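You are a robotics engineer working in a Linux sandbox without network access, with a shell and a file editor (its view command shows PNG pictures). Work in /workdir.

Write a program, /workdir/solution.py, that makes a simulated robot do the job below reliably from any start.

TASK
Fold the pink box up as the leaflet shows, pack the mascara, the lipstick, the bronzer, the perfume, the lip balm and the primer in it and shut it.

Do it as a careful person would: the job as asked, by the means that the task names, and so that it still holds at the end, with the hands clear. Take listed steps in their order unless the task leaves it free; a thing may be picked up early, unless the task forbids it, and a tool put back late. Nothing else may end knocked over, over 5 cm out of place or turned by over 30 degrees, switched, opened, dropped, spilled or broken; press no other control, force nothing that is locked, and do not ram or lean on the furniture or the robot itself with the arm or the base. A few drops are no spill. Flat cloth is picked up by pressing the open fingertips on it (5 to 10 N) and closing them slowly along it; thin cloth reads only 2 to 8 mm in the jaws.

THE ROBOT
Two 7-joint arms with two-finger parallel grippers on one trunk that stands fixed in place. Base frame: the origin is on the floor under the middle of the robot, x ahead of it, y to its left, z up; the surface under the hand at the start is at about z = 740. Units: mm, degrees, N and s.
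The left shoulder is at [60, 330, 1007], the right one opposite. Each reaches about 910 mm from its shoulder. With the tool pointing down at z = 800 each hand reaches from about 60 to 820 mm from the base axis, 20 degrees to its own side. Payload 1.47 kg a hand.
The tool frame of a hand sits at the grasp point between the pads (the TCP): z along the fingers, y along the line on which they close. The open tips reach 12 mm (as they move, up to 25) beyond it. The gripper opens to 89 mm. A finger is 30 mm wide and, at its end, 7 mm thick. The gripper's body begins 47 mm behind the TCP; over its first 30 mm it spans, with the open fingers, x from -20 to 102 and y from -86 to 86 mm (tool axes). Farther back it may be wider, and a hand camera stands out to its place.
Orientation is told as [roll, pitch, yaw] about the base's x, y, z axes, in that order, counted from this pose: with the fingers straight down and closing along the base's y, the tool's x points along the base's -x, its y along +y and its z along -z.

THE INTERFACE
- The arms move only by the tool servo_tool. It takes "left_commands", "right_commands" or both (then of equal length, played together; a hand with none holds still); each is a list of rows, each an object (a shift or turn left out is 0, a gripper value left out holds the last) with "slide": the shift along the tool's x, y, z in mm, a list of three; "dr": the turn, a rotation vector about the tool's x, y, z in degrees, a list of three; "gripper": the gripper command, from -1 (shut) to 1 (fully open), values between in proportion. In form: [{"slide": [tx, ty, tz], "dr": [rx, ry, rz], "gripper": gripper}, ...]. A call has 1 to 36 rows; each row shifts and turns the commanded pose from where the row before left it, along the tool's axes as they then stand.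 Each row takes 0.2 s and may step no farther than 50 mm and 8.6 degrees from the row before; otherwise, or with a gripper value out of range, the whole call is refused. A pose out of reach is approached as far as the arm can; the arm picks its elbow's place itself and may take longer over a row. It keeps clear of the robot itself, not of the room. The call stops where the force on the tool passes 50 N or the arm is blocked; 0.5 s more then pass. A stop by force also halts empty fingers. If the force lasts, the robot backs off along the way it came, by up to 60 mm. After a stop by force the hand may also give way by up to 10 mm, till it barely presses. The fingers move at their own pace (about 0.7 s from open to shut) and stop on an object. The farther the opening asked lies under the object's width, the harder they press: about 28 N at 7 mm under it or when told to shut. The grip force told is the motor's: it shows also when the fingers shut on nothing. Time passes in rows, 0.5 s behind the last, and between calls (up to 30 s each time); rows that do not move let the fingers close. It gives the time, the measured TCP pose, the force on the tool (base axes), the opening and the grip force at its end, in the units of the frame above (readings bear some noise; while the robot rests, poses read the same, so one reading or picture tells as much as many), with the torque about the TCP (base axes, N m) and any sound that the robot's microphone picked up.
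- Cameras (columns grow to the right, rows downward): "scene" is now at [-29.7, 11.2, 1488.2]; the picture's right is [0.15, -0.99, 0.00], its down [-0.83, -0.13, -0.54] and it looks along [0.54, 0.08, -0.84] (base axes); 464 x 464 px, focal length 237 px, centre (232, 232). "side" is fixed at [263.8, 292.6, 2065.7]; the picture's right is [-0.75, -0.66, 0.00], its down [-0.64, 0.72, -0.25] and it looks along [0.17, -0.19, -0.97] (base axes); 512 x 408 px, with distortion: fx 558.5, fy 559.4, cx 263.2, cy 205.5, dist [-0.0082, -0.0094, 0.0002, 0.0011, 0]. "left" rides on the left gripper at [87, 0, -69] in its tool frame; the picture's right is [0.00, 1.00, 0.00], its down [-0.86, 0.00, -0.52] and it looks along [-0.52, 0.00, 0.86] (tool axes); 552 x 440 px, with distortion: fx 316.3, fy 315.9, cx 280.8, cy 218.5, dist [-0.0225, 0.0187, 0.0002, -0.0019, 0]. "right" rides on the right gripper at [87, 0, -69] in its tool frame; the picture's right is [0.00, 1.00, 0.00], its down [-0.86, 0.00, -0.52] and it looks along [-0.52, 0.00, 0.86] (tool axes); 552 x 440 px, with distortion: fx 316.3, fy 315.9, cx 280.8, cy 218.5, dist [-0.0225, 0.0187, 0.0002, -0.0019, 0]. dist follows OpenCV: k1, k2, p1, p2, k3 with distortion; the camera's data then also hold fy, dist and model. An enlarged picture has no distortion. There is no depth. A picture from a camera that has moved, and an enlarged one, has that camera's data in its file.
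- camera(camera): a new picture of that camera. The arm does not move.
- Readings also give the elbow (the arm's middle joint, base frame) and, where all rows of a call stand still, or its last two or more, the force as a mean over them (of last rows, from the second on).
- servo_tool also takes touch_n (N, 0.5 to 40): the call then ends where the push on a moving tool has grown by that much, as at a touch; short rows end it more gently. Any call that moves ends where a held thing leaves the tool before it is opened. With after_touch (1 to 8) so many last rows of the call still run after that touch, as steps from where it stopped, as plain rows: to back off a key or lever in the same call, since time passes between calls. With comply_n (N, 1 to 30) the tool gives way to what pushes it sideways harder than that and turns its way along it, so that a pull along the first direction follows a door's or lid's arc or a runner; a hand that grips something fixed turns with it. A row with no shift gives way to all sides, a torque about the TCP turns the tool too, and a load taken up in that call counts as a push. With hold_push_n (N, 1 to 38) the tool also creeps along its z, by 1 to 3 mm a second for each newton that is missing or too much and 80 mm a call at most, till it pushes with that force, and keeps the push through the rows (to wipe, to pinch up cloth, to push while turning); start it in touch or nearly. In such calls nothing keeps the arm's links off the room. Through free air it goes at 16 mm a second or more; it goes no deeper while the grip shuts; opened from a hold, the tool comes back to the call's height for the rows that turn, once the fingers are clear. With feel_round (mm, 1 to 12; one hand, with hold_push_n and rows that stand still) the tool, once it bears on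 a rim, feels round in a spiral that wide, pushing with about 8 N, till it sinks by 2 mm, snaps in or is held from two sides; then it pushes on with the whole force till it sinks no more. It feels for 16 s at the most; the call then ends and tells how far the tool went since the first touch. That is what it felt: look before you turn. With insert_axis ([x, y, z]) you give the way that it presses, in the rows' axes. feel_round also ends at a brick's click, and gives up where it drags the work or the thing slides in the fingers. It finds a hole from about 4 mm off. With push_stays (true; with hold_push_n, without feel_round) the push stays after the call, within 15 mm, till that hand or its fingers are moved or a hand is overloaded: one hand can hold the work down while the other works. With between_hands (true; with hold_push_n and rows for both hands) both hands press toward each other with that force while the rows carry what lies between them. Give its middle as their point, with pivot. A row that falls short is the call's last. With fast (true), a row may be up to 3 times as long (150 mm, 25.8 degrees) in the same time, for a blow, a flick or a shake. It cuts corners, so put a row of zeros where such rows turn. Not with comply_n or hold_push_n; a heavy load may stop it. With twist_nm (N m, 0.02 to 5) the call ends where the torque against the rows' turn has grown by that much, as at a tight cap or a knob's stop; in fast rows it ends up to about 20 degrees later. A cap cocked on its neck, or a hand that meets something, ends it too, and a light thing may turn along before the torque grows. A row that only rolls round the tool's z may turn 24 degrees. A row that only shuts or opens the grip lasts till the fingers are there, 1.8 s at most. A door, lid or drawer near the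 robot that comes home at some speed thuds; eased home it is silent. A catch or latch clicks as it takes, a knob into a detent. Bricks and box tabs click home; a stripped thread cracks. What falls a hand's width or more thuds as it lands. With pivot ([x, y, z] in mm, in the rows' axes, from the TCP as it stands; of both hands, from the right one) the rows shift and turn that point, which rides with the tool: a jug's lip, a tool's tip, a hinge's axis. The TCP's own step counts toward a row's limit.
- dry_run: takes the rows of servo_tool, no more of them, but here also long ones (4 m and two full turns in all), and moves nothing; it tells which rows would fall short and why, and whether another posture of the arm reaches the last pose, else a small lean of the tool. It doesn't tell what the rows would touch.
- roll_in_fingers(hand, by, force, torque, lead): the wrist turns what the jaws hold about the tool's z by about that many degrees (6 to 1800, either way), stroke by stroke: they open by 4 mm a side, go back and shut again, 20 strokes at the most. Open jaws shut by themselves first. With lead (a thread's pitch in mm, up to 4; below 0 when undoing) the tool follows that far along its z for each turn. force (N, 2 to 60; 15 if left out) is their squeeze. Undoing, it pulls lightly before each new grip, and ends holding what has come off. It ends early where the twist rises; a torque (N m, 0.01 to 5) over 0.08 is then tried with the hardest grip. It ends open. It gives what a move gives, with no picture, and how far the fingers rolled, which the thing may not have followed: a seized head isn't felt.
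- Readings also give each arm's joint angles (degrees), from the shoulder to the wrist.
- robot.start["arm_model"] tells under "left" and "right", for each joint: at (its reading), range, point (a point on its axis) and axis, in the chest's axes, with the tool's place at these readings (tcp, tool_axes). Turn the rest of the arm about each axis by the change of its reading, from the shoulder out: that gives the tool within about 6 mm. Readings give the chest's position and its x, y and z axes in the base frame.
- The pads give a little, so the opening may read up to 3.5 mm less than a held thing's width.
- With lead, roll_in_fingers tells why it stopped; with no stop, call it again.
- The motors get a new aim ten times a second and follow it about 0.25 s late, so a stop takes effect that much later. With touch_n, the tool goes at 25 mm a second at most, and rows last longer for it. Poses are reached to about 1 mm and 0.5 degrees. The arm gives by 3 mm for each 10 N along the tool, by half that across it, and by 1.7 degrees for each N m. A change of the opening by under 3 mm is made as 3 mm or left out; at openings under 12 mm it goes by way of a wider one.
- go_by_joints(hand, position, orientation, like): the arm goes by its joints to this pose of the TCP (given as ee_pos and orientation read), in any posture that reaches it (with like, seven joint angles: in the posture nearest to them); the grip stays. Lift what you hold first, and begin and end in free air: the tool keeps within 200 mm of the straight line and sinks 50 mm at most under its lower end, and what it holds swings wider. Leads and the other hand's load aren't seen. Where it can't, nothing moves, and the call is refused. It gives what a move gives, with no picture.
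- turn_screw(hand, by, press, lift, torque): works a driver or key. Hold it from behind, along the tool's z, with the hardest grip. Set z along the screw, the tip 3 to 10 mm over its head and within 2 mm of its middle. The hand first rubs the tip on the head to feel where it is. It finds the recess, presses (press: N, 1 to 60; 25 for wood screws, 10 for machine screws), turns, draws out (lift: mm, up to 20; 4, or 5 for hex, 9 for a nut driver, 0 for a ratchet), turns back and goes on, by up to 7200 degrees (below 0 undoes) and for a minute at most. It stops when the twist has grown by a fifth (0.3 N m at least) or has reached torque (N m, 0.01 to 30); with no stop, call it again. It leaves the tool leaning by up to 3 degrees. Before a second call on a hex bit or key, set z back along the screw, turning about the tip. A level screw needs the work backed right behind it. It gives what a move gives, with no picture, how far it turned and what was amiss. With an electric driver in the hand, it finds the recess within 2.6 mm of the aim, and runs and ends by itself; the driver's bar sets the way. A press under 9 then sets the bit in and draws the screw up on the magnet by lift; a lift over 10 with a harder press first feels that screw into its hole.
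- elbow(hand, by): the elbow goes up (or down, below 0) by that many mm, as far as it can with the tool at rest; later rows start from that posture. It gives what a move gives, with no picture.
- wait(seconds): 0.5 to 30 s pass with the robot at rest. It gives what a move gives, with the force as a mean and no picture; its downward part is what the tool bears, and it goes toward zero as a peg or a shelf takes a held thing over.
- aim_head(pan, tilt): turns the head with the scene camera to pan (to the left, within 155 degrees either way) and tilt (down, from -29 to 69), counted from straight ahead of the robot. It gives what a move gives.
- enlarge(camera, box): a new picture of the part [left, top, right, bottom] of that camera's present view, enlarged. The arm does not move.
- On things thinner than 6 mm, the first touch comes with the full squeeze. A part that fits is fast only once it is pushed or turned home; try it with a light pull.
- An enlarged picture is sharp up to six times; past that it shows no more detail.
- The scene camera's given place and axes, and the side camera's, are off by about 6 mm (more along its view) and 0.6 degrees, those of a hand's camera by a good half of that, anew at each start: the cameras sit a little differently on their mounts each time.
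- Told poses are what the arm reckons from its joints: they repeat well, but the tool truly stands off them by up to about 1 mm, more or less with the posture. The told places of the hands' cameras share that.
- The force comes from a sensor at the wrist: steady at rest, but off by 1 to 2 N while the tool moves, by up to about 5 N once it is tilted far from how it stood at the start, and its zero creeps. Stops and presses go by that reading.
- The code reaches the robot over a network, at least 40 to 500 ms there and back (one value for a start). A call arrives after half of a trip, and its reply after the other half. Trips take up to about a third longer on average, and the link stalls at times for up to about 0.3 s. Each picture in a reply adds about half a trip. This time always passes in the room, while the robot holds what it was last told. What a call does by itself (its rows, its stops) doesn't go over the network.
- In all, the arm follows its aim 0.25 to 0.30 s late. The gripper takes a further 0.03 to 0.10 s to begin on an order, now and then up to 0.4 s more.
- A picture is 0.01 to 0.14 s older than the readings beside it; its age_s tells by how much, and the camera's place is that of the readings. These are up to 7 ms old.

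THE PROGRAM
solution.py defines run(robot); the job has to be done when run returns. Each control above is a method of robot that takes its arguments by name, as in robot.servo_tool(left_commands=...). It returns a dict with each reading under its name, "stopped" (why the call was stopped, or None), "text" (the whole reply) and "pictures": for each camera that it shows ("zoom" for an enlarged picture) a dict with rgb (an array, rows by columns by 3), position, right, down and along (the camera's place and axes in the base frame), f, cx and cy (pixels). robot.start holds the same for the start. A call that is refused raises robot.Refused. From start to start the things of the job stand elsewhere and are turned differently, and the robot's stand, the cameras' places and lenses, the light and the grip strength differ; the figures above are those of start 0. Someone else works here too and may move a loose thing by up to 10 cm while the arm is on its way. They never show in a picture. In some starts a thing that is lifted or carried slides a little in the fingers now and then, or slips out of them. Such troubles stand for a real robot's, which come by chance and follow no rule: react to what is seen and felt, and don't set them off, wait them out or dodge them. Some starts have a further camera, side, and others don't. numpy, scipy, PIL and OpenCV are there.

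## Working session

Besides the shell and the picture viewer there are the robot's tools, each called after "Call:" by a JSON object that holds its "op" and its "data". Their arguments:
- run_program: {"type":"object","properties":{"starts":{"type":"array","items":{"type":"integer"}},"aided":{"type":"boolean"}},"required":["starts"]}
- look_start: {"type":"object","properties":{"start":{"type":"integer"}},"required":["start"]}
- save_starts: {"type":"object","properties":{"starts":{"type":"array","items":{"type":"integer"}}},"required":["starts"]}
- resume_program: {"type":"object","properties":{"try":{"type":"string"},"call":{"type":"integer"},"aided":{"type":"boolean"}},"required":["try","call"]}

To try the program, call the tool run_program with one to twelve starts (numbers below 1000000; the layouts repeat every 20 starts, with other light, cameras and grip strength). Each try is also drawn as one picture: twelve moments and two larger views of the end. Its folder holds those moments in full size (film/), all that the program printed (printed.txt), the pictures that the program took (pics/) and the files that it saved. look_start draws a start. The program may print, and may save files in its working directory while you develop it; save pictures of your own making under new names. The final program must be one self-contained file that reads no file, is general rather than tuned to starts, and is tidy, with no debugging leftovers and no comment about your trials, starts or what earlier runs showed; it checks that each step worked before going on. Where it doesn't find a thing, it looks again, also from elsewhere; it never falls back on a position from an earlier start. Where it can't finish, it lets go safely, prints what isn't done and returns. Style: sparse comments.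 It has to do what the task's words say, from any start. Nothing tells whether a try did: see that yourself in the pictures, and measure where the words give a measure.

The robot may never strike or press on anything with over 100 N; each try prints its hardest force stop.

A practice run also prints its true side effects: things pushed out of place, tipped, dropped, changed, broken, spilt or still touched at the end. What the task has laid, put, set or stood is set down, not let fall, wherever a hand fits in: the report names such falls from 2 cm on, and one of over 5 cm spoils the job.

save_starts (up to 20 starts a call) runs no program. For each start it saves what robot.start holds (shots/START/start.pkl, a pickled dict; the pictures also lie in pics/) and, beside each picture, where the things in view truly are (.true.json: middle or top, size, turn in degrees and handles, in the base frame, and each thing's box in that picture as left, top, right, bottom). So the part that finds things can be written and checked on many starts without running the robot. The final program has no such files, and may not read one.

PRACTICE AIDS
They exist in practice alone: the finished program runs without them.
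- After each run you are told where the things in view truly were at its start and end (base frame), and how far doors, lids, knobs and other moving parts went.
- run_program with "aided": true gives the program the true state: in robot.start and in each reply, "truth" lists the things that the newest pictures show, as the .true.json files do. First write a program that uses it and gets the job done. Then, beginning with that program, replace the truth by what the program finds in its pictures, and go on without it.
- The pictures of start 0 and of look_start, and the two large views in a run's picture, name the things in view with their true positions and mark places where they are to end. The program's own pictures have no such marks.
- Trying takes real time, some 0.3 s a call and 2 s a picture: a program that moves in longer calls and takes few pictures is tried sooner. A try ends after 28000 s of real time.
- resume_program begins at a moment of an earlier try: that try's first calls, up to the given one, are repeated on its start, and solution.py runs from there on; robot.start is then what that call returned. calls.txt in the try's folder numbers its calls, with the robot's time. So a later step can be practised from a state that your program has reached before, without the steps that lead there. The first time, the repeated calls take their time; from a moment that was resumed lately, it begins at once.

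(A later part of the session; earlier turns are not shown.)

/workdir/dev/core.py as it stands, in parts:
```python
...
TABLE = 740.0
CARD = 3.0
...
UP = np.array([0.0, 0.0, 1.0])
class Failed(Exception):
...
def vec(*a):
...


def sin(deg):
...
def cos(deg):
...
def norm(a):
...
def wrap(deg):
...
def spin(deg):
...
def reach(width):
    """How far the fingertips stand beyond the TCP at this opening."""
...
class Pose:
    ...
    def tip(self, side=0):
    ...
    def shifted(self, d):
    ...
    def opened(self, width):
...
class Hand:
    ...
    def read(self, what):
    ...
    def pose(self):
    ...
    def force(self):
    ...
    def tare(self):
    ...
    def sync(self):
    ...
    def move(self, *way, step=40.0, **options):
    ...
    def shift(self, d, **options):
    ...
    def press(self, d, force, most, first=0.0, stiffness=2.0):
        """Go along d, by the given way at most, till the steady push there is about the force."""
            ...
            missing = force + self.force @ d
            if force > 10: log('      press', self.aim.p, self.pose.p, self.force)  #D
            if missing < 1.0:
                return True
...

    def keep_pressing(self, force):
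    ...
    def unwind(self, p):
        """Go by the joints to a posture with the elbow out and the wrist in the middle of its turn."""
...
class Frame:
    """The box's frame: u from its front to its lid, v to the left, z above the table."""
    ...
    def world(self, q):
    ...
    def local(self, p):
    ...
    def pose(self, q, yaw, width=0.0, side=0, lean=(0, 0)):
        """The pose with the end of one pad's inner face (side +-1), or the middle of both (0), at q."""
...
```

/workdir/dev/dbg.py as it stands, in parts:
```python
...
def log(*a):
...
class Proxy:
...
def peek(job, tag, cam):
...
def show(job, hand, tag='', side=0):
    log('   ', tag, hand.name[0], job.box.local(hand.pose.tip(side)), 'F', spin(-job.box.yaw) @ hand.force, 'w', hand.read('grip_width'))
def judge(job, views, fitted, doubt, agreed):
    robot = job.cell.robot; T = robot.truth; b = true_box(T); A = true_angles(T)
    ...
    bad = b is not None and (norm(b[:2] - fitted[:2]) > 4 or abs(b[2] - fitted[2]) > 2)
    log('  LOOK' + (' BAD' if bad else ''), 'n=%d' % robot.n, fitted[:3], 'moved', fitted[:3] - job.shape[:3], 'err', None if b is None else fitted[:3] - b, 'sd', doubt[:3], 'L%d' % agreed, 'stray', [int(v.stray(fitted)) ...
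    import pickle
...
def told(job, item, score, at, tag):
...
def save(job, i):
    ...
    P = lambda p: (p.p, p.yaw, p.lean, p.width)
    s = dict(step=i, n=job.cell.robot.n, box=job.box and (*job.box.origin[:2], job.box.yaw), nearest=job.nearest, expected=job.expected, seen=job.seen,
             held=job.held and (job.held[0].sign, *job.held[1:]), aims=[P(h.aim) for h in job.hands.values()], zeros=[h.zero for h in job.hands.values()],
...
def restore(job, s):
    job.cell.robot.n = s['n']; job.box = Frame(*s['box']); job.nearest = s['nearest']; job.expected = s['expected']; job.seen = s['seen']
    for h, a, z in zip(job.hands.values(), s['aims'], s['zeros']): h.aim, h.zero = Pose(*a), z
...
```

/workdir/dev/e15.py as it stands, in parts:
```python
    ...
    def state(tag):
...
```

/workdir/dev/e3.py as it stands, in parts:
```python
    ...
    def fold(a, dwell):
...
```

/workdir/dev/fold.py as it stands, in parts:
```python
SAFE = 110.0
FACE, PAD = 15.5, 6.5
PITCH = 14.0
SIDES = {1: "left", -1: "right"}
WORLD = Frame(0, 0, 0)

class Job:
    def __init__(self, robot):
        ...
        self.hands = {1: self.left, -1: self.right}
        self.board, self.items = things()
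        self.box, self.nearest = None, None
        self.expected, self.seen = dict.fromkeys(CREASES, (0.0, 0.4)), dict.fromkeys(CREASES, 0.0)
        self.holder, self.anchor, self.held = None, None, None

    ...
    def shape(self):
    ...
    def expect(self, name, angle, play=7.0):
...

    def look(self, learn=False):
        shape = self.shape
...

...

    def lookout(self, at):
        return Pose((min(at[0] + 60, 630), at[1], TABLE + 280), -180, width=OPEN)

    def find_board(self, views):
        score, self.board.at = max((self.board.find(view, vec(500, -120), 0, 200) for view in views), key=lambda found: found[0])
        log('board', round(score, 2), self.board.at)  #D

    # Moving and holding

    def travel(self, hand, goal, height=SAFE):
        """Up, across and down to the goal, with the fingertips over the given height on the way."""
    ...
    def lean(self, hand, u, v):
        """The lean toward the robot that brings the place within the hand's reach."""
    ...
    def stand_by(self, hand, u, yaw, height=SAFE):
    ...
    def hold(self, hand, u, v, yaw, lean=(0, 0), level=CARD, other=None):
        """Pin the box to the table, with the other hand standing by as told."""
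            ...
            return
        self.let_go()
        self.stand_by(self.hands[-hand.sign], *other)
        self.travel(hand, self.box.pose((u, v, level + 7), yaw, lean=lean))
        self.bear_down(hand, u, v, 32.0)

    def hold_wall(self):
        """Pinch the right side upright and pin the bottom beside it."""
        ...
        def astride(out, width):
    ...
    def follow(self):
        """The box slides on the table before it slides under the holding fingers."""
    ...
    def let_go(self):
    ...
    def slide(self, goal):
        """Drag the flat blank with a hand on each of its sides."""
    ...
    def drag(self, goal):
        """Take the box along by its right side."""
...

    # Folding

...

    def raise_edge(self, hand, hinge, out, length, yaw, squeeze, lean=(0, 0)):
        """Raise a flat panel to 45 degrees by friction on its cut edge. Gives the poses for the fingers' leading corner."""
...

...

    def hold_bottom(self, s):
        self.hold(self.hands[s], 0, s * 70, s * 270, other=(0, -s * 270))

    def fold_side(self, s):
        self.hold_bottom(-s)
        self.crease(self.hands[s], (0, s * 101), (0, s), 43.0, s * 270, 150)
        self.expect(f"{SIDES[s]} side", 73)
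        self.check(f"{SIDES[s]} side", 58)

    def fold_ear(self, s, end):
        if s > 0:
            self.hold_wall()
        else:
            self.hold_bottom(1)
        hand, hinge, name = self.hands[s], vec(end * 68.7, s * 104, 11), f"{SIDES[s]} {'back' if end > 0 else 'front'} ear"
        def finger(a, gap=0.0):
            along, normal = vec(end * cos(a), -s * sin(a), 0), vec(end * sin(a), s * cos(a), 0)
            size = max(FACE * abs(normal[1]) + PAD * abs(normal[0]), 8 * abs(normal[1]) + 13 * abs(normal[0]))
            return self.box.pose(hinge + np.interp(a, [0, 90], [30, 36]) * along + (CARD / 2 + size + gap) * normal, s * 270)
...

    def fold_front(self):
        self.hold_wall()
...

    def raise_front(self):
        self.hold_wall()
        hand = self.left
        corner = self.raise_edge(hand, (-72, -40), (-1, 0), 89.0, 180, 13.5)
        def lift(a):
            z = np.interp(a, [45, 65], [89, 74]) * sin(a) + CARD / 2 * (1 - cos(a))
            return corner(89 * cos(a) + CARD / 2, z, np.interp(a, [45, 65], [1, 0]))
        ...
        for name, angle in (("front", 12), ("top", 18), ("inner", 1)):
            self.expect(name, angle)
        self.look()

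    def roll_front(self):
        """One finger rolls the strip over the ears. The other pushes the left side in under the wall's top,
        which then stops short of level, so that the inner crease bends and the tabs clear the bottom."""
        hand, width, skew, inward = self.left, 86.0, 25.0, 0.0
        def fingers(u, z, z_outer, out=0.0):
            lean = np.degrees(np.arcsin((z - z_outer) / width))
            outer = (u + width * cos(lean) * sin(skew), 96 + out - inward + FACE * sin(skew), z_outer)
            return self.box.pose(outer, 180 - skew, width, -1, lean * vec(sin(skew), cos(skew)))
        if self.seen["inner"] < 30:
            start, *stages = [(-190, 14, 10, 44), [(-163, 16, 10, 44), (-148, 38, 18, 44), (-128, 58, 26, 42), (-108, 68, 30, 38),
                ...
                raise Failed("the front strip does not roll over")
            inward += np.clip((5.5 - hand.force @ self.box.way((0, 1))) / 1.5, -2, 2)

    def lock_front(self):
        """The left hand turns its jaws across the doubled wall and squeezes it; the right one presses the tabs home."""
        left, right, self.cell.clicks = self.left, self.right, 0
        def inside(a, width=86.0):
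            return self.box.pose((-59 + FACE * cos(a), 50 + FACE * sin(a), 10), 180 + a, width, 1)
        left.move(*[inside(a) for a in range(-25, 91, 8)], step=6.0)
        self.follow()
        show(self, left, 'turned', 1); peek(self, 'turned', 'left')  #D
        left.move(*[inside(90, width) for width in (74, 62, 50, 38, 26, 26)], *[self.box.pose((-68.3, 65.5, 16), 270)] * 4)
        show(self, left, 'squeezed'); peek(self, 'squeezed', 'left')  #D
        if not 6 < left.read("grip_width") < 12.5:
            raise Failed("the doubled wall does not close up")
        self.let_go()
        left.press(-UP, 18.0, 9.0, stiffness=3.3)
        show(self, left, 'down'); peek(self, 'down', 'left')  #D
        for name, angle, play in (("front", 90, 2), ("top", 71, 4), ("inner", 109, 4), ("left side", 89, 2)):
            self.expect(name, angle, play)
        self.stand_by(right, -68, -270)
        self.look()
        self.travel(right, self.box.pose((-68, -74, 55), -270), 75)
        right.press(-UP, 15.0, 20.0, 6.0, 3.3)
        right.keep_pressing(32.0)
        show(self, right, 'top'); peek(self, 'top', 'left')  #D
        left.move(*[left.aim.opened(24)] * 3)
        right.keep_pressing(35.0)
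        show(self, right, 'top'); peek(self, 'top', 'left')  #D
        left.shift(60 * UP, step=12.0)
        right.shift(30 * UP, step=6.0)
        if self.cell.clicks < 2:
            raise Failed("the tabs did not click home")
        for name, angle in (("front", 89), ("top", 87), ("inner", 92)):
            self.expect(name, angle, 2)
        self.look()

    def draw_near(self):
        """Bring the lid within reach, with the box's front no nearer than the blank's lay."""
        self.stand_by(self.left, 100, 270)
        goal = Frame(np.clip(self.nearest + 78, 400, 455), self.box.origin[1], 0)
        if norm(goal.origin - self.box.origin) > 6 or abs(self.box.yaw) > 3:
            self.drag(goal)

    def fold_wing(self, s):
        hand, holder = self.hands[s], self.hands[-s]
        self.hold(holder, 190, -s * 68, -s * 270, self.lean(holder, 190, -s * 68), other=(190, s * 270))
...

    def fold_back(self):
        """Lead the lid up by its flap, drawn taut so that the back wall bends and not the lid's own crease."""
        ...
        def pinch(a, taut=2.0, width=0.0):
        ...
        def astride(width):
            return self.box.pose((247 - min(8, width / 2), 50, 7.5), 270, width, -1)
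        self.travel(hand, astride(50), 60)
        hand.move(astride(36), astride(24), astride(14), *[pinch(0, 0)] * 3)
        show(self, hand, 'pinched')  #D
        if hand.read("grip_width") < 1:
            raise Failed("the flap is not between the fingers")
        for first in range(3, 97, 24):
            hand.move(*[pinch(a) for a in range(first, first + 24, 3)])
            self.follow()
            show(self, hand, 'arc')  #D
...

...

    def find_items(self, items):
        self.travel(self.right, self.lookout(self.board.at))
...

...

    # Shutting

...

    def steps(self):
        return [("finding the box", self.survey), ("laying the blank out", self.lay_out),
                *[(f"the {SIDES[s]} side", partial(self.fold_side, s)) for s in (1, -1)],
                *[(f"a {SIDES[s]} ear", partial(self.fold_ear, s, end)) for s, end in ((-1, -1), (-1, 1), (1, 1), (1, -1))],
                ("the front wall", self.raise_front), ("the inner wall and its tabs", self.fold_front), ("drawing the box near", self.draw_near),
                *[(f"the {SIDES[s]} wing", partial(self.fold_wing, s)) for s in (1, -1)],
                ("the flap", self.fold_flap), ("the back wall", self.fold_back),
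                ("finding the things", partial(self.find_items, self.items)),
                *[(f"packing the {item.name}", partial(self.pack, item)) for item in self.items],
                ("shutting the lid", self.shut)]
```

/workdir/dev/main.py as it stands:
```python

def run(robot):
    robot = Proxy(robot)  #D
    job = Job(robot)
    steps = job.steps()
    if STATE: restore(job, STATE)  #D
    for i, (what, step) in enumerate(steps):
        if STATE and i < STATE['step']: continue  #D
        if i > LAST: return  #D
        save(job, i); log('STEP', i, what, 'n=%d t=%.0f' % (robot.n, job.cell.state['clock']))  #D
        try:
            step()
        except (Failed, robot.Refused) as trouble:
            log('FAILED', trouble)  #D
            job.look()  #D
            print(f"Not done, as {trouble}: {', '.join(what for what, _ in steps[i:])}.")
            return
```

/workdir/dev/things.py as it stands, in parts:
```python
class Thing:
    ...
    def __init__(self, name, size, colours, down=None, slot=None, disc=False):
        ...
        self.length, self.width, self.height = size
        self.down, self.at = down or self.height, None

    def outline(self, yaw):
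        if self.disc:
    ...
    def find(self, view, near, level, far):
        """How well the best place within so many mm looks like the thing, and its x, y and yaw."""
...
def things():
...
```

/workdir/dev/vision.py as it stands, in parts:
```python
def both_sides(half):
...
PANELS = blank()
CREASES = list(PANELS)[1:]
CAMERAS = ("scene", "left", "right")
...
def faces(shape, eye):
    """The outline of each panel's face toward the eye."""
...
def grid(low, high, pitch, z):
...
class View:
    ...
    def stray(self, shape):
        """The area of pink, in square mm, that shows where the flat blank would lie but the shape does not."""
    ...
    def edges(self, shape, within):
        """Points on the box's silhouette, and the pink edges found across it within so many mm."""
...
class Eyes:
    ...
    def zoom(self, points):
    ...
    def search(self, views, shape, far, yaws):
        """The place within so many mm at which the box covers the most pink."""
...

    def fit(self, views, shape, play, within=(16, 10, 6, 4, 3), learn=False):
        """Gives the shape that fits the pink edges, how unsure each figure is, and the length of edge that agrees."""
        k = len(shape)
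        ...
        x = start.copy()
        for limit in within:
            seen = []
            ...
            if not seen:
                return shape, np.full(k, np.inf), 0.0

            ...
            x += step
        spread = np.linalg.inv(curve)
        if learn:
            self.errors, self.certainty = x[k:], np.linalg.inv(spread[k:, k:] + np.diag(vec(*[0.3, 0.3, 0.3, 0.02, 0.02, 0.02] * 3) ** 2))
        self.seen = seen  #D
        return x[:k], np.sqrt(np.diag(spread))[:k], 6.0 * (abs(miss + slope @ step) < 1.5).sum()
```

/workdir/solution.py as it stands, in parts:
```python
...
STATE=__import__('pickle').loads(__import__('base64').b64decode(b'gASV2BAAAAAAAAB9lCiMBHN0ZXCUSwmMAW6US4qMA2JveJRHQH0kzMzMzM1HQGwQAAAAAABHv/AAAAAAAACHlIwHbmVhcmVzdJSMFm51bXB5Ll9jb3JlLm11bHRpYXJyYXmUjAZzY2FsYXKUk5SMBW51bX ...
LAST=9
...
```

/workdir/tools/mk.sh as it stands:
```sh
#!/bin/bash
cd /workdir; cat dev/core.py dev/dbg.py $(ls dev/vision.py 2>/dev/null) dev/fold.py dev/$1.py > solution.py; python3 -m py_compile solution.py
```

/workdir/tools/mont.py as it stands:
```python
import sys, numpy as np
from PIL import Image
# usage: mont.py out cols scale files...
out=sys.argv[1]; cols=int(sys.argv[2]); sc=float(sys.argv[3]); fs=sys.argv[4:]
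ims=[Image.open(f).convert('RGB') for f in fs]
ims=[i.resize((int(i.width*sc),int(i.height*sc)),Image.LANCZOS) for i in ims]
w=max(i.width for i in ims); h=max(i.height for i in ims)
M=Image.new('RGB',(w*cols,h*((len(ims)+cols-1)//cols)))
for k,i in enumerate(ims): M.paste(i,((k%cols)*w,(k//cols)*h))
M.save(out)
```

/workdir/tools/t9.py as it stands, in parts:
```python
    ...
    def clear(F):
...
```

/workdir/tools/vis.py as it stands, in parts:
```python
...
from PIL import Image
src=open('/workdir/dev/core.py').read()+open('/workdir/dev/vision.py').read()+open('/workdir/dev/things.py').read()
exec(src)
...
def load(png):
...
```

```bash
cd /workdir && cp dev/fold.py dev_old/fold_b.py && python3 - <<'EOF'
s=open('dev/core.py').read()
s=s.replace("""            if force > 10: log('      press', self.aim.p, self.pose.p, self.force)  #D
""","")
open('dev/core.py','w').write(s)

s=open('dev/vision.py').read()
s=s.replace('''"""Gives the shape that fits the pink edges, how unsure each figure is, and the length of edge that agrees."""''',
 '''"""Gives the merit of the fit, mainly the length of edge that agrees, and the shape that fits the pink edges."""''')
s=s.replace("return shape, np.full(k, np.inf), 0.0","return -np.inf, shape")
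s=s.replace('''        spread = np.linalg.inv(curve)
        if learn:
            self.errors, self.certainty = x[k:], np.linalg.inv(spread[k:, k:] + np.diag(vec(*[0.3, 0.3, 0.3, 0.02, 0.02, 0.02] * 3) ** 2))
        self.seen = seen  #D
        return x[:k], np.sqrt(np.diag(spread))[:k], 6.0 * (abs(miss + slope @ step) < 1.5).sum()
''','''        if learn:
            spread = np.linalg.inv(curve)[k:, k:] + np.diag(vec(*[0.3, 0.3, 0.3, 0.02, 0.02, 0.02] * 3) ** 2)
            self.errors, self.certainty = x[k:], np.linalg.inv(spread)
        return 6.0 * (abs(miss + slope @ step) < 1.5).sum() - sum(view.stray(x[:k]) for view in views) / 4, x[:k]
''')
s=s.replace("def fit(self, views, shape, play, within=(16, 10, 6, 4, 3), learn=False):","def fit(self, views, shape, play, learn=False):").replace("for limit in within:","for limit in (16, 10, 6, 4, 3):")
open('dev/vision.py','w').write(s)

s=open('dev/dbg.py').read()
s=s.replace("def judge(job, views, fitted, doubt, agreed):","def judge(job, views, fitted, agreed):").replace("'sd', doubt[:3], 'L%d' % agreed","'L%.0f' % agreed")
s=s.replace("job.cell.robot.n = s['n'];","job.cell.robot.n += s['n']; job.home = Frame(*s['home']) if s.get('home') else Frame(*s['box']); job.cell.clicks = s.get('clicks', 0);")
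s=s.replace("nearest=job.nearest,","nearest=job.nearest, home=job.home and (*job.home.origin[:2], job.home.yaw), clicks=job.cell.clicks,")
open('dev/dbg.py','w').write(s)

s=open('dev/fold.py').read()
def swap(a, b, new):
    global s
    i=s.index(a); j=s.index(b, i) if b else len(s)
    s=s[:i]+new+s[j:]
s=s.replace("PITCH = 14.0\n","PITCH = 14.0\nLIKE = 0.42\n")
s=s.replace("        self.box, self.nearest = None, None\n","        self.box, self.home, self.nearest, self.guesses = None, None, None, []\n")
swap("    def look(self, learn=False):","    def lookout(self, at):",'''    def look(self, guesses=(), learn=False):
        """Fit the box to new pictures. Its creases may stand as one of the guesses says, and it may have been moved."""
        points = np.vstack([outline @ R.T + t for _, outline, R, t in faces(self.shape, UP)])
        views = [self.eyes.zoom(np.vstack([points - 45, points + 45])), self.eyes.view("left"), self.eyes.view("right")]
        def fit(shape, guess, handicap):
            angles = [guess.get(name, angle) for name, (angle, _) in self.expected.items()]
            play = [10.0 if name in guess else play for name, (_, play) in self.expected.items()]
            merit, fitted = self.eyes.fit(views, vec(*shape[:3], *angles), play)
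            if handicap: log('      rival %.0f' % merit, guess, fitted[:3], [round(fitted[3 + CREASES.index(n)]) for n in guess])  #D
            return merit - handicap, fitted, play, guess
        def best(*fits):
            return max(fits, key=lambda found: found[0])
        found = fit(self.shape, {}, 0)
        elsewhere = self.eyes.search(views, found[1], 130, self.box.yaw + np.arange(-36, 37, 4))
        if norm(elsewhere[:2] - found[1][:2]) + 2 * abs(elsewhere[2] - found[1][2]) > 14:
            found = best(found, fit(elsewhere, {}, 150))
        merit, fitted, play, guess = best(found, *[fit(found[1], guess, 120) for guess in guesses])
        if learn and merit > 1000:
            self.eyes.fit(views, fitted, play, learn=True)
        fitted = judge(self, views, fitted, merit)  #D
        self.box, self.seen = Frame(*fitted[:3]), dict(zip(CREASES, fitted[3:]))
        for name in guess:
            self.expect(name, self.seen[name])
        if self.holder:
            self.anchor = self.holder.pose
        return merit, views

    def doubt(self, name, rest):
        self.guesses = [{name: angle} for angle in np.linspace(0, rest, 4)]

    def check(self, name, least):
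        self.look(self.guesses)
        if self.seen[name] < least:
            raise Failed(f"the {name} stands at {self.seen[name]:.0f} degrees only")

    def survey(self):
        if self.box:
            self.cell.state = self.cell.robot.aim_head(pan=5, tilt=55)
            self.eyes.first = [self.eyes.view(name) for name in CAMERAS]
        flat = self.eyes.search(self.eyes.first, vec(490, 150, 0, *[0] * len(CREASES)), 200, range(-60, 61, 4))
        self.box = Frame(*self.eyes.fit(self.eyes.first, flat, [0.4] * len(CREASES), learn=True)[1][:3])
        self.find_board(self.eyes.first)
        self.left.unwind((min(self.box.origin[0] + 110, 640), self.box.origin[1] + 20, TABLE + 280))
        self.right.unwind(self.lookout(self.board.at).p)
        merit, views = self.look(learn=True)
        if merit < 600 or self.find_board(views) < LIKE:
            raise Failed("the blank or the board is not to be seen")
        self.nearest = min((outline @ R.T + t)[:, 0].min() for _, outline, R, t in faces(self.shape, UP))
        self.home = Frame(455, max(222.0, (self.board.at[:2] + self.board.outline(self.board.at[2]))[:, 1].max() + 185), 0)
        log('nearest', self.nearest, 'home', self.home.origin)  #D

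''')
s=s.replace("""        log('board', round(score, 2), self.board.at)  #D
""","""        log('board', round(score, 2), self.board.at)  #D
        return score
""")
swap("    # Folding","    def raise_edge(",'''    def bring_home(self, slack=35.0):
        """Bring the box square to the robot, clear of the board and within both hands' reach."""
        for _ in range(5):
            if norm(self.box.origin - self.home.origin) < slack and abs(self.box.yaw) < slack / 2.8:
                return
            if self.seen["right side"] < 40:
                self.let_go()
                self.slide(self.home)
            else:
                self.drag(self.home)
            self.look(learn=self.seen["front"] < 5)
        raise Failed("the box does not follow the hands")

    def withdraw(self):
        """Let go and lift both hands clear."""
        self.let_go()
        for hand in self.hands.values():
            hand.sync()
            if 1 < hand.read("grip_width") < 70:
                hand.move(*[hand.aim.opened(hand.read("grip_width") + 16)] * 4)
            hand.shift(max(2.0, TABLE + 150 - hand.aim.tip()[2]) * UP, step=12.0)

    # Folding

''')
swap("    def raise_edge(","    def hold_bottom(",'''    def raise_edge(self, hand, hinge, out, length, yaw, squeeze, lean=(0, 0), start=0.0):
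        """Raise a panel to 45 degrees, a flat one by friction on its cut edge. Gives the poses for the fingers' leading corner."""
        hinge, out = vec(*hinge, 0), vec(*out, 0)
        def corner(r, z):
            return self.box.pose(hinge + out * (r + FACE) + z * UP, yaw, lean=lean)
        if start > 12:
            self.travel(hand, corner(length + 8, 6))
            hand.move(*[corner(length * cos(a), max(length * sin(a) - 10, 3)) for a in np.linspace(start, max(start, 45), 6)], step=6.0)
            return lambda r, z, slack=0.0: corner(r, z)
        for attempt in range(4):
            self.follow()
            self.travel(hand, corner(length + 6, 7), SAFE if attempt == 0 else 60)
            hand.press(-UP, 2.0, 9.0, 7.0, 3.3)
            show(self, hand, 'table')  #D
            inward = -self.box.way(out)
            hand.shift(9 * inward + max(0.0, hand.force[2] - 1.5) / 3.3 * UP, step=2.5)
            for _ in range(5):
                missing = squeeze * (1 + 0.15 * attempt) + hand.force @ inward + 0.7 * max(0.0, hand.force[2])
                if missing < 1.5:
                    break
                hand.shift(min(4.0, missing / 2.2) * inward + np.clip((hand.force[2] - 3.0) / 5.0, -0.4, 1.0) * UP, step=2.0)
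            self.follow()
            felt = (self.box.local(hand.pose.tip()) - hinge) @ out - FACE - length
            show(self, hand, 'edge felt %.1f' % felt)  #D
            if abs(felt) > 7:
                hand.shift(-10 * inward, step=5.0)
                raise Failed("a panel's edge is not where it was seen")
            give = hand.aim.p - corner(length + felt, 0).p
            hand.move(*[corner(felt + length * cos(a), length * sin(a)).shifted(give) for a in np.linspace(0, 45, 5 + int(length / 15))[1:]])
            show(self, hand, 'lifted')  #D
            if norm(hand.force) > 1.8:
                return lambda r, z, slack=0.0: corner(r + felt, z).shifted(give * slack)
            hand.shift(10 * UP - 10 * inward, step=5.0)
        raise Failed("a panel would not come up")

    def crease(self, hand, name, length, yaw, angle, along=0.0, squeeze=14.0, lean=(0, 0)):
        """Raise a panel and bend it over to the angle, as it springs back by half."""
        _, point, out, _ = PANELS[name]
        hinge = vec(*point) + along * abs(vec(*out[::-1])) - 0.5 * vec(*out)
        corner = self.raise_edge(hand, hinge, out, length, yaw, squeeze, lean, self.seen[name])
        def behind(a):
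            r = np.interp(a, [50, 90, 135, 160], [length, length - 12, length - 12, length - 4])
            return corner(r * cos(a) + CARD / 2 * sin(a), r * sin(a) + CARD / 2 * (1 - cos(a)), np.interp(a, [50, 90], [1, 0]))
        hand.move(*[behind(a) for a in (*range(50, angle + 1, 5), angle)], step=8.0)
        show(self, hand, 'over')  #D
        hand.move(*[behind(a) for a in np.linspace(angle, 90, 7)[1:]], corner(length, length - 8), corner(length + 5, 60), step=8.0)
        self.expect(name, 0.53 * (angle - 11))
        self.check(name, 0.53 * (angle - 11) - 16)

''')
swap("    def fold_side(self, s):","    def fold_ear(",'''    def fold_side(self, s):
        self.doubt(f"{SIDES[s]} side", 73)
        self.bring_home()
        self.hold_bottom(-s)
        self.crease(self.hands[s], f"{SIDES[s]} side", 43.0, s * 270, 150)

''')
s=s.replace('''    def fold_ear(self, s, end):
        if s > 0:
            self.hold_wall()
        else:
            self.hold_bottom(1)
        hand, hinge, name = self.hands[s], vec(end * 68.7, s * 104, 11), f"{SIDES[s]} {'back' if end > 0 else 'front'} ear"
''','''    def fold_ear(self, s, end):
        hand, hinge, name = self.hands[s], vec(end * 68.7, s * 104, 11), f"{SIDES[s]} {'back' if end > 0 else 'front'} ear"
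        self.doubt(name, 89)
        self.bring_home()
        if s > 0:
            self.hold_wall()
        else:
            self.hold_bottom(1)
''')
swap("    def fold_front(self):","        corner = self.raise_edge(hand, (-72",'''    def doubt_front(self):
        stands = (0, 0, 0), (12, 18, 1), (35, 25, 3), (48, 45, 20), (50, 50, 58), (90, 73, 107)
        self.guesses = [dict(zip(("front", "top", "inner"), angles)) for angles in stands]

    def raise_front(self):
        hand = self.left
        self.doubt_front()
        self.bring_home()
        self.hold_wall()
        if self.seen["front"] + self.seen["top"] > 18:
            return
''')
s=s.replace('''            self.expect(name, angle)
        self.look()

    def roll_front(self):''','''            self.expect(name, angle)
        self.check("front", 6)

    def fold_front(self):
        self.doubt_front()
        if self.seen["front"] < 80:
            self.bring_home()
            self.hold_wall()
            self.roll_front()
        self.lock_front()

    def roll_front(self):''')
swap("    def lock_front(self):","    def fold_back(self):",'''        def inside(a, width=86.0):
            return self.box.pose((-59 + FACE * cos(a), 50 + FACE * sin(a), 10), 180 + a, width, 1)
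        hand.move(*[inside(a) for a in range(-25, 91, 8)], step=6.0)
        self.follow()
        show(self, hand, 'turned', 1); peek(self, 'turned', 'left')  #D
        hand.move(*[inside(90, width) for width in (74, 62, 50, 38, 26, 26)], *[self.box.pose((-68.3, 65.5, 16), 270)] * 4)
        show(self, hand, 'squeezed'); peek(self, 'squeezed', 'left')  #D
        if not 6 < hand.read("grip_width") < 12.5:
            raise Failed("the doubled wall does not close up")
        self.let_go()
        hand.press(-UP, 15.0, 9.0, 4.0, 3.0)
        for name, angle, play in (("front", 90, 2), ("top", 71, 4), ("inner", 109, 4), ("left side", 89, 2)):
            self.expect(name, angle, play)

    def lock_front(self):
        """Press the tabs into their slots while the left hand still squeezes the doubled wall."""
        left, right = self.left, self.right
        self.stand_by(right, -68, -270)
        self.look()
        self.travel(right, self.box.pose((-68, -74, 55), -270), 75)
        right.press(-UP, 8.0, 14.0, 6.0, 3.3)
        right.keep_pressing(32.0)
        show(self, right, 'top'); peek(self, 'top', 'left')  #D
        left.move(*[left.aim.opened(24)] * 3)
        right.keep_pressing(35.0)
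        show(self, right, 'top'); peek(self, 'top', 'left')  #D
        self.travel(left, self.box.pose((0, 205, 130), 270))
        right.move(*[right.aim.shifted(z * UP) for z in (12, 18, 30)], step=6.0)
        for name, angle in (("front", 89), ("top", 87), ("inner", 92)):
            self.expect(name, angle, 2)
        self.check("front", 82)
        if self.cell.clicks < 2:
            raise Failed("the tabs did not click home")

    def draw_near(self):
        """Bring the lid within reach, with the box's front no nearer than the blank's lay."""
        self.home = Frame(np.clip(self.nearest + 78, 400, 455), self.home.origin[1], 0)
        self.bring_home(9.0)

    def fold_wing(self, s):
        hand, holder = self.hands[s], self.hands[-s]
        self.doubt(f"{SIDES[s]} wing", 90)
        self.bring_home()
        self.hold(holder, 190, -s * 68, -s * 270, self.lean(holder, 190, -s * 68), other=(190, s * 270))
        self.crease(hand, f"{SIDES[s]} wing", 33.0, s * 270, 180, 190, lean=self.lean(hand, 190, s * 80))

    def fold_flap(self):
        """The flap is bent to a right angle only: its spring against the front wall keeps the lid shut."""
        self.doubt("flap", 45)
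        self.bring_home()
        self.hold(self.right, 170, 0, 0, (-20, -12), CARD + 5, other=(280, 180))
        self.crease(self.left, "flap", 33.0, 180, 95, 5, 19.0, self.lean(self.left, 300, 5))

''')
s=s.replace("""            inward += np.clip((5.5 - hand.force @ self.box.way((0, 1))) / 1.5, -2, 2)

""","""            inward += np.clip((5.5 - hand.force @ self.box.way((0, 1))) / 1.5, -2, 2)
""")
s=s.replace('''        hand = self.left
        self.hold(self.right, -15, -30, 0,''','''        hand = self.left
        self.doubt("back", 39)
        self.bring_home()
        self.hold(self.right, -15, -30, 0,''')
s=s.replace('''        self.travel(hand, astride(50), 60)
        hand.move(astride(36), astride(24), astride(14), *[pinch(0, 0)] * 3)
''','''        start = self.seen["back"]
        if start < 6:
            self.travel(hand, astride(50), 60)
            hand.move(astride(36), astride(24), astride(14), *[pinch(0, 0)] * 3)
        else:
            self.travel(hand, pinch(start, 0, 66), 170)
            hand.move(*[pinch(start, 0)] * 5)
''')
s=s.replace('''        for first in range(3, 97, 24):
            hand.move(*[pinch(a) for a in range(first, first + 24, 3)])
''','''        for part in np.array_split(np.arange(start + 3, 97, 3), 4):
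            if hand.move(*[pinch(a) for a in part], carrying=True):
                raise Failed("the flap has slipped out of the fingers")
''')
s=s.replace('''        self.let_go()
        self.stand_by(hand, 0, 270, 190)
        self.check("back", 20)''','''        self.expect("flap", 42)
        self.let_go()
        self.stand_by(hand, 0, 270, 190)
        self.check("back", 24)''')
swap("    def find_items(self, items):","    # Shutting",'''    def spot(self, item, view, near, far):
        score, at = item.find(view, near, self.level(near), far)
        if far > 30:
            score, at = item.find(view, at, self.level(at), 16)
        told(self, item, score, at, 'spot %d' % far)  #D
        return at if score > LIKE else None

    def locate(self, item):
        """Look for the thing from above the board, then the box, then around them; note the others on the way."""
        board = self.board.at[:2]
        for near in (board, self.box.origin[:2], board + (-110, 60), board + (0, -170), board + (130, 60)):
            self.travel(self.right, self.lookout(near), 150)
            view = self.eyes.view("right")
            for other in self.items:
                at = self.spot(other, view, near, 220) if other is item or other not in self.packed else None
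                if at is not None:
                    other.at = at
            if item.at is not None:
                return
        raise Failed(f"the {item.name} is not to be seen")

    def room(self, item, at, yaw, spare):
        """How far the other things and the box's walls stay from the thing and from the fingers beside it."""
        rings = [other.at[:2] + other.outline(other.at[2]) for other in self.items if other is not item and other.at is not None]
        rings.append(np.array([self.box.world(q)[:2] for q in both_sides([(-63.5, 100), (67, 100)])]))
        points = np.vstack([ring + t * (np.roll(ring, 1, 0) - ring) for ring in rings for t in np.arange(0, 1, len(ring) / 120)])
        points = abs((points - at[:2]) @ spin(yaw)[:2, :2])
        body = np.linalg.norm(points, axis=1) - item.across / 2 if item.disc else (points - (item.along / 2, item.across / 2)).max(1)
        return min(body.min(), (points - (FACE, (item.across + spare) / 2 + 13)).max(1).min())

    def grasp(self, item, z):
        """The pose over the thing, turned and opened so that the fingers have room."""
        yaws = range(-240, -59, 10) if item.disc else [-150 + wrap(2 * (item.at[2] - 90 * (item.along < item.across) + 150)) / 2]
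        yaw = max(yaws, key=lambda yaw: min(10.0, self.room(item, item.at, yaw, 26)) - abs(yaw + 130) / 50)
        spare = np.clip(20 + 2 * self.room(item, item.at, yaw, 26), 9, 26)
        return WORLD.pose((*item.at[:2], z), yaw, item.across, lean=PITCH * vec(cos(yaw), sin(yaw))).opened(item.across + spare)

    def slot(self, item):
        """The free place in the box that is nearest to the one meant for the thing."""
        def merit(q):
            return min(4.0, self.room(item, self.box.world(q), self.box.yaw - 90, 7)) - norm(q - item.slot) / 30
        rough = max(grid((-42, -72), (47, 81), 4, 0)[..., :2].reshape(-1, 2), key=merit)
        return max(grid(rough - 3, rough + 4, 1, 0)[..., :2].reshape(-1, 2), key=merit)

    def inside(self, item):
        return item.at is not None and (abs(self.box.local(vec(*item.at[:2], 0))[:2]) < (51, 86)).all()

    def sight(self, item):
        """Hover over the thing and find it again from there."""
        for _ in range(4):
            if item.at is None:
                self.locate(item)
            self.travel(self.right, self.grasp(item, 95), 90)
            last, item.at = item.at, self.spot(item, self.eyes.view("right"), item.at, 30)
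            if item.at is not None and norm(item.at[:2] - last[:2]) < 12:
                return
        raise Failed(f"the {item.name} does not show clearly")

    def pack(self, item):
        hand, shut = self.right, item.across - 9
        def over_box(place, z, opening=shut):
            return self.box.pose((*place, z), -90, item.across, lean=(0, -PITCH)).opened(opening)
        def carry(*way, **options):
            stopped = hand.move(*way, carrying=True, **options)
            if hand.read("grip_width") < shut + 2.5:
                raise Failed(f"the {item.name} is not in the fingers")
            return stopped
        self.guesses = []
        self.bring_home(70.0)
        self.sight(item)
        if self.inside(item) and self.room(item, item.at, self.grasp(item, 0).yaw, 9) < 0:
            return self.packed.append(item)
        level, down, up = self.level(item.at), self.grasp(item, self.level(item.at) + 7), self.grasp(item, 64).opened(shut)
        try:
            self.travel(hand, down, 65)
            carry(*[down.opened(shut)] * 3)
            log(item.name, 'grip', hand.read('grip_width'), hand.read('gripper_force'))  #D
            way = [] if self.inside(item) else [over_box((-5, -170), 66)]
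            if carry(up, up, *way, *[over_box(self.slot(item), 66)] * 2, step=25.0):
                raise Failed(f"the {item.name} met something on its way")
            _, views = self.look()
            held = self.box.local(hand.pose.tip())
            score, at = item.find(views[2], hand.pose.tip(), held[2] - 7, 24)
            astray = (self.box.local(vec(*at[:2], 0)) - held)[:2] * (0, score > LIKE)
            told(self, item, score, at, 'held %s' % (self.box.local(vec(*at[:2], 0)) - held)[:2])  #D
            place = self.slot(item)
            carry(*[over_box(place - astray, 60)] * 2, step=10.0)
            hand.tare()
            carry(over_box(place - astray, CARD + 3), step=5.0, touch_n=3)
            show(self, hand, 'down')  #D
            if hand.pose.tip()[2] > TABLE + CARD + 17:
                carry(over_box(place, 66), over_box((-5, -170), 66), up, up, step=25.0)
                raise Failed(f"the {item.name} does not go down into its place")
        except Failed:
            item.at = None
            if hand.read("grip_width") > shut + 2.5 and hand.aim.width == shut:
                hand.tare()
                hand.shift((TABLE + level + 3 - hand.pose.tip()[2]) * UP, step=5.0, touch_n=3)
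            raise
        hand.move(*[hand.aim.opened(item.across + 7)] * 2)
        hand.move(hand.aim.shifted(20 * UP), *[over_box(place, 95, item.across + 7)] * 2, step=15.0)
        item.at = self.spot(item, self.eyes.view("right"), self.box.world(place), 30)
        if item.at is not None: log('    placed', self.box.local(vec(*item.at[:2], 0))[:2], place)  #D
        hand.move(over_box((-5, -170), 95, item.across + 7))
        if not self.inside(item):
            raise Failed(f"the {item.name} is not in the box")
        self.packed.append(item)

''')
s=s.replace("        self.board, self.items = things()\n","        (self.board, self.items), self.packed = things(), []\n")
swap("    def steps(self):",None,'''    def steps(self):
        return [("finding the box", self.survey), ("laying the blank out", partial(self.bring_home, 7.0)),
                *[(f"the {SIDES[s]} side", partial(self.fold_side, s)) for s in (-1, 1)],
                *[(f"a {SIDES[s]} ear", partial(self.fold_ear, s, end)) for s, end in ((1, 1), (1, -1), (-1, -1), (-1, 1))],
                ("the front wall", self.raise_front), ("the inner wall and its tabs", self.fold_front),
                ("drawing the box near", self.draw_near),
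                *[(f"the {SIDES[s]} wing", partial(self.fold_wing, s)) for s in (1, -1)],
                ("the flap", self.fold_flap), ("the back wall", self.fold_back),
                *[(f"packing the {item.name}", partial(self.pack, item)) for item in self.items],
                ("shutting the lid", self.shut)]

    def attempt(self, step, tries=4):
        """Gives the last trouble if the step can't be done."""
        trouble = None
        for _ in range(tries):
            try:
                if trouble:
                    self.withdraw()
                    if self.home:
                        for hand in self.hands.values():
                            self.stand_by(hand, 0, hand.sign * 270, 190)
                        self.look(self.guesses)
                step()
                return None
            except (Failed, self.cell.robot.Refused) as failure:
                trouble = str(failure)
                log('FAILED', trouble, 'n=%d' % self.cell.robot.n)  #D
        return trouble
''')
s=s.replace("((1, 1), (1, -1), (-1, -1), (-1, 1))","((-1, -1), (-1, 1), (1, 1), (1, -1))")
open('dev/fold.py','w').write(s)

s=open('dev/things.py').read()
s=s.replace("        self.down, self.at = down or self.height, None\n","""        self.down, self.at = down or self.height, None
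        self.along, self.across = (self.length, self.width) if self.length > 50 else (self.width, self.length)
""")
open('dev/things.py','w').write(s)

open('dev/main.py','w').write('''

def run(robot):
    robot = Proxy(robot)  #D
    job = Job(robot)
    steps = job.steps()
    if STATE: restore(job, STATE)  #D
    for i, (_, step) in enumerate(steps):
        if STATE and i < STATE['step']: continue  #D
        save(job, i); log('STEP', i, _, 'n=%d t=%.0f' % (robot.n, job.cell.state['clock']))  #D
        if i > LAST: return  #D
        trouble = job.attempt(step)
        if trouble:
            job.attempt(job.withdraw, 1)
            print(f"Not done, as {trouble}: {', '.join(what for what, _ in steps[i:])}.")
            return
    print("The box is folded, packed and shut.")
''')
s=open('dev/dbg.py').read()
s=s.replace("job.cell.clicks = s.get('clicks', 0);","job.cell.clicks = s.get('clicks', 0); job.packed = [t for t in job.items if t.name in s.get('packed', [])];").replace("clicks=job.cell.clicks,","clicks=job.cell.clicks, packed=[t.name for t in job.packed],")
open('dev/dbg.py','w').write(s)
import pickle
st=pickle.load(open('runs/066_start3/state14.pkl','rb')); st['n']+=3; pickle.dump(st,open('runs/066_start3/state14b.pkl','wb')); print(st['n'])
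EOF
sed -n '284,287p' runs/066_start3/calls.txt; python3 tools/mk.py state=runs/066_start3/state14b.pkl; python3 -m pyflakes solution.py | head
```

```text
285
284 472.8 s camera
285 473.1 s camera
286 475.1 s servo_tool
287 480.1 s servo_tool
python3.13: No module named pyflakes
```

Call:
{"op": "resume_program", "data": {"try": "066_start3", "call": 285, "aided": true}}

```text
start 3: the program ran to its end; ended at 676 s after 113 calls; force stops 0; side effects: none; picture: runs/068_start3/film.png
truly, at the start (base frame, mm): pink box middle [484.0, 175.0, 741.0], turned -80.0 degrees; mascara middle [471.0, -51.0, 757.0], turned -84.0 degrees; pink box inside top [485.0, 175.0, 743.0], turned -80.0 degrees; lipstick middle [546.0, -32.0, 758.0], turned -84.0 degrees; bronzer middle [379.0, -34.0, 757.0], turned -84.0 degrees; perfume middle [555.0, -125.0, 761.0], turned -84.0 degrees; lip balm middle [458.0, -147.0, 758.0], turned -84.0 degrees; primer middle [386.0, -130.0, 760.0], turned -84.0 degrees; pink box front wall middle [392.0, 159.0, 741.0], turned to -0.0 degrees (shut 90.0, open 0.0); pink box wall top middle [367.0, 155.0, 741.0], turned to -0.0 degrees (shut 90.0, open 0.0); pink box inner wall middle [343.0, 151.0, 741.0], turned to 0.0 degrees (shut 90.0, open 0.0); pink box right front ear middle [410.0, 38.0, 741.0], turned to -0.0 degrees (shut 90.0, open 0.0); pink box right side middle [504.0, 53.0, 741.0], turned to 0.0 degrees (shut 90.0, open 0.0); pink box left front ear middle [369.0, 280.0, 741.0], turned to -0.0 degrees (shut 90.0, open 0.0); pink box back wall middle [576.0, 190.0, 741.0], turned to -0.0 degrees (shut 90.0, open 0.0); pink box left side middle [463.0, 296.0, 741.0], turned to 0.0 degrees (shut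 90.0, open 0.0)
truly, at the end (base frame, mm): pink box middle [397.0, 219.0, 741.0], turned -90.0 degrees; mascara middle [434.0, 259.0, 752.0], turned -90.0 degrees; pink box inside top [399.0, 219.0, 743.0], turned -90.0 degrees; lipstick middle [433.0, 168.0, 753.0], turned -90.0 degrees; bronzer middle [380.0, 153.0, 752.0], turned -45.0 degrees; perfume middle [555.0, -125.0, 761.0], turned -84.0 degrees; lip balm middle [458.0, -147.0, 758.0], turned -84.0 degrees; primer middle [386.0, -130.0, 760.0], turned -84.0 degrees; pink box left side middle [397.0, 321.0, 763.0], turned to 88.6 degrees (shut 90.0, open 0.0); pink box left back ear middle [466.0, 296.0, 763.0], turned to 89.1 degrees (shut 90.0, open 0.0); pink box left lid wing middle [550.0, 316.0, 820.0], turned to 90.3 degrees (shut 90.0, open 0.0); pink box left front ear middle [329.0, 294.0, 764.0], turned to 89.5 degrees (shut 90.0, open 0.0); pink box lid flap middle [614.0, 219.0, 861.0], turned to 45.5 degrees (shut 90.0, open 0.0); pink box right lid wing middle [550.0, 122.0, 820.0], turned to 89.5 degrees (shut 90.0, open 0.0); pink box lid middle [558.0, 219.0, 806.0], turned to 0.1 degrees (shut 90.0, open 0.0); pink box wall top middle [328.0, 219.0, 785.0], turned to 79.4 degrees (shut 90.0, open 0.0)
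truly, parts that move: pink box front wall turns from 90 (shut) to 0 (open) degrees: -0 at the start, -0 to 90.6 on the way, 89.4 at the end; pink box wall top turns from 90 (shut) to 0 (open) degrees: -0 at the start, -0 to 79.5 on the way, 79.4 at the end; pink box inner wall turns from 90 (shut) to 0 (open) degrees: 0 at the start, 0 to 111.3 on the way, 99.5 at the end; pink box right front ear turns from 90 (shut) to 0 (open) degrees: -0 at the start, -0 to 90.1 on the way, 89.6 at the end; pink box right side turns from 90 (shut) to 0 (open) degrees: 0 at the start, 0 to 91.2 on the way, 90.1 at the end; pink box left front ear turns from 90 (shut) to 0 (open) degrees: -0 at the start, -0 to 90.1 on the way, 89.5 at the end; pink box back wall turns from 90 (shut) to 0 (open) degrees: -0 at the start, -0.1 to 89.9 on the way, 35.7 at the end; pink box left side turns from 90 (shut) to 0 (open) degrees: 0 at the start, 0 to 92.1 on the way, 88.6 at the end
Not done, as a pose is out of reach: packing the bronzer, packing the perfume, packing the lip balm, packing the primer, shutting the lid.
```

```bash
cd /workdir && cut -c1-200 runs/068_start3/log.txt
```

```text
STEP 14 the back wall n=287 t=473
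  LOOK n=299 [398.5 220.9   0.1] moved [-1.1 -4.5 -0.5] err [ 0.5 -0.1  0.1] L1632 stray [0, 0, 0] top=87/79 inner=92/100 flap=49/?
    hold r [-14.1 -24.4   6.2] F [-2.2 -6.9 29.6] w 0.0
    pinched l [247.2  51.   10.6] F [-1.8  0.   4.3] w 2.9
    arc l [232.7  50.8  79.5] F [-1.9  1.  -2.4] w 2.9
    arc l [188.8  50.7 139.8] F [-1.5  0.8 -4.1] w 2.9
    arc l [122.4  49.7 175.4] F [-1.  -0.8 -6.5] w 3.1
    arc l [ 50.3  51.8 184. ] F [ 2.   4.3 -8.6] w 3.1
    SEE arc n=307 flap=29 inner=100 top=79 back=90 [399. 222.   0.]
      rival 1638 {'back': np.float64(0.0)} [396.9 218.2   0. ] [35]
      rival 1638 {'back': np.float64(13.0)} [397.  218.2   0. ] [36]
      rival 1644 {'back': np.float64(26.0)} [397.  218.3   0. ] [36]
      rival 1644 {'back': np.float64(39.0)} [397.  218.3   0. ] [36]
  LOOK n=315 [397.  218.3   0. ] moved [-2.2 -3.9 -0.2] err [0.  0.3 0. ] L1656 stray [0, 0, 0] top=87/79 inner=92/100 flap=46/?
STEP 15 packing the mascara n=315 t=521
    mascara spot 220 0.85 [471.2 -52.5  96. ] err [ 0.2 -1.5  0. ]
    lipstick spot 220 0.76 [545.8 -33.   96. ] err [-0.2 -1.   0. ]
    bronzer spot 220 0.33 [251.8 -60.    0. ] err [-127.2  -26.     0. ]
    perfume spot 220 0.85 [ 554.8 -126.5   94. ] err [-0.2 -1.5 -2. ]
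    lip balm spot 220 0.85 [ 459.8 -147.5    0. ] err [ 1.8 -0.5  0. ]
    primer spot 220 0.48 [ 387.8 -130.5    0. ] err [ 1.8 -0.5  0. ]
    mascara spot 30 0.81 [472.8 -50.   96. ] err [1.8 1.  0. ]
mascara grip 18.7 21.8
  LOOK n=327 [397.6 218.9   0.1] moved [0.6 0.5 0.1] err [0.6 0.9 0.1] L1896 stray [0, 0, 0] top=87/79 inner=92/100 Lfear=85/90 Rbear=94/?
    mascara held [ 0.5 -0. ] 0.74 [433.8 257.1  90. ] err [0.8 0.1 0. ]
    down r [36.2 39.4  9.8] F [0.  0.4 0.9] w 18.7
    mascara spot 30 0.82 [435.  259.5  90. ] err [1.  0.5 0. ]
    placed [37.5 40.5] [36 40]
STEP 16 packing the lipstick n=333 t=562
    lipstick spot 30 0.83 [547.2 -32.   96. ] err [1.2 0.  0. ]
lipstick grip 20.0 22.7
  LOOK n=342 [397.8 218.9   0.1] moved [ 0.2  0.  -0. ] err [ 0.8 -0.1  0.1] L1602 stray [0, 0, 0] top=87/79 inner=92/100 flap=45/?
    lipstick held [0.5 1. ] 0.66 [433.8 169.5  90. ] err [0.8 0.5 0. ]
    down r [ 35.2 -51.3  10.4] F [-0.1 -0.1  0.4] w 20.0
    lipstick spot 30 0.83 [434.4 167.9  90. ] err [ 1.4 -0.1  0. ]
    placed [ 36.5 -51. ] [ 36 -50]
STEP 17 packing the bronzer n=348 t=588
    bronzer spot 220 0.35 [382.8 -36.5   0. ] err [ 3.8 -2.5  0. ]
    perfume spot 220 0.85 [ 554.8 -126.    96. ] err [-0.2 -1.   0. ]
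    lip balm spot 220 0.85 [ 459.8 -147.     0. ] err [1.8 0.  0. ]
    primer spot 220 0.53 [ 387.8 -130.     0. ] err [1.8 0.  0. ]
   # right hand out of reach, approached as far as the arm can: row 8 (row 8: the arm is stretched; short by 9.0 mm and 0.0 degrees)
FAILED a pose is out of reach n=351
  LOOK n=358 [397.4 218.6  -0. ] moved [-0.4 -0.3 -0.1] err [ 0.4 -0.4 -0. ] L2118 stray [0, 0, 0] flap=45/?
    bronzer spot 220 0.38 [382.8 -36.5   0. ] err [ 3.8 -2.5  0. ]
    perfume spot 220 0.85 [ 554.8 -126.    94. ] err [-0.2 -1.  -2. ]
    lip balm spot 220 0.85 [ 459.8 -147.     0. ] err [1.8 0.  0. ]
    primer spot 220 0.55 [ 387.2 -130.     0. ] err [1.2 0.  0. ]
   # right hand out of reach, approached as far as the arm can: row 8 (row 8: the arm is stretched; short by 10.0 mm and 0.0 degrees)
FAILED a pose is out of reach n=361
  LOOK n=368 [397.3 218.7  -0.1] moved [-0.1  0.1 -0. ] err [ 0.3 -0.3 -0.1] L2058 stray [0, 0, 0] flap=45/?
    bronzer spot 220 0.45 [382.8 -37.    0. ] err [ 3.8 -3.   0. ]
    perfume spot 220 0.85 [ 554.8 -126.5   96. ] err [-0.2 -1.5  0. ]
    lip balm spot 220 0.85 [ 459.8 -147.5    0. ] err [ 1.8 -0.5  0. ]
    primer spot 220 0.61 [ 386.8 -130.5    0. ] err [ 0.8 -0.5  0. ]
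    bronzer spot 30 0.65 [381.8 -34.5   0. ] err [ 2.8 -0.5  0. ]
bronzer grip 47.3 27.5
  LOOK n=379 [398.  219.    0.1] moved [0.7 0.2 0.1] err [ 1.  -0.   0.1] L1530 stray [0, 0, 0] top=87/79 inner=92/100 flap=45/?
    bronzer held [-44.  -23.9] 0.13 [335.6 131.3   0. ] err [-43.4 -21.7   0. ]
    down r [-17.9 -63.8  10.8] F [-0.3 -0.4  1. ] w 47.3
    bronzer spot 30 0.05 [360.5 157.9   0. ] err [-19.5   4.9   0. ]
FAILED the bronzer is not in the box n=385
  LOOK n=393 [397.2 218.7  -0.1] moved [-0.8 -0.3 -0.1] err [ 0.2 -0.3 -0.1] L2100 stray [0, 0, 0] flap=45/?
    bronzer spot 220 0.33 [252.8 -60.    0. ] err [-127.2 -213.     0. ]
    perfume spot 220 0.85 [ 554.8 -126.    96. ] err [-0.2 -1.   0. ]
    lip balm spot 220 0.85 [ 460.2 -147.     0. ] err [2.2 0.  0. ]
    primer spot 220 0.54 [ 387.8 -130.     0. ] err [1.8 0.  0. ]
   # right hand out of reach, approached as far as the arm can: row 8 (row 8: the arm is stretched; short by 9.0 mm and 0.0 degrees)
FAILED a pose is out of reach n=396
```

```bash
cd /workdir && ls runs/068_start3/pics/*right.png | xargs -n1 basename | tr '\n' ' '
```

```text
332_right.png 346_right.png 355_right.png 363_right.png 367_right.png 369_right.png 376_right.png 382_right.png 385_right.png 392_right.png 397_right.png 401_right.png 409_right.png 411_right.png 419_right.png 422_right.png 424_right.png 431_right.png 436_right.png 446_right.png 448_right.png 
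```

```bash
cd /workdir && P=runs/068_start3/pics; python3 tools/mont.py pics/m.png 3 0.8 $P/355_right.png $P/392_right.png $P/367_right.png $P/424_right.png $P/431_right.png $P/436_right.png
```

```text
(no output)
```

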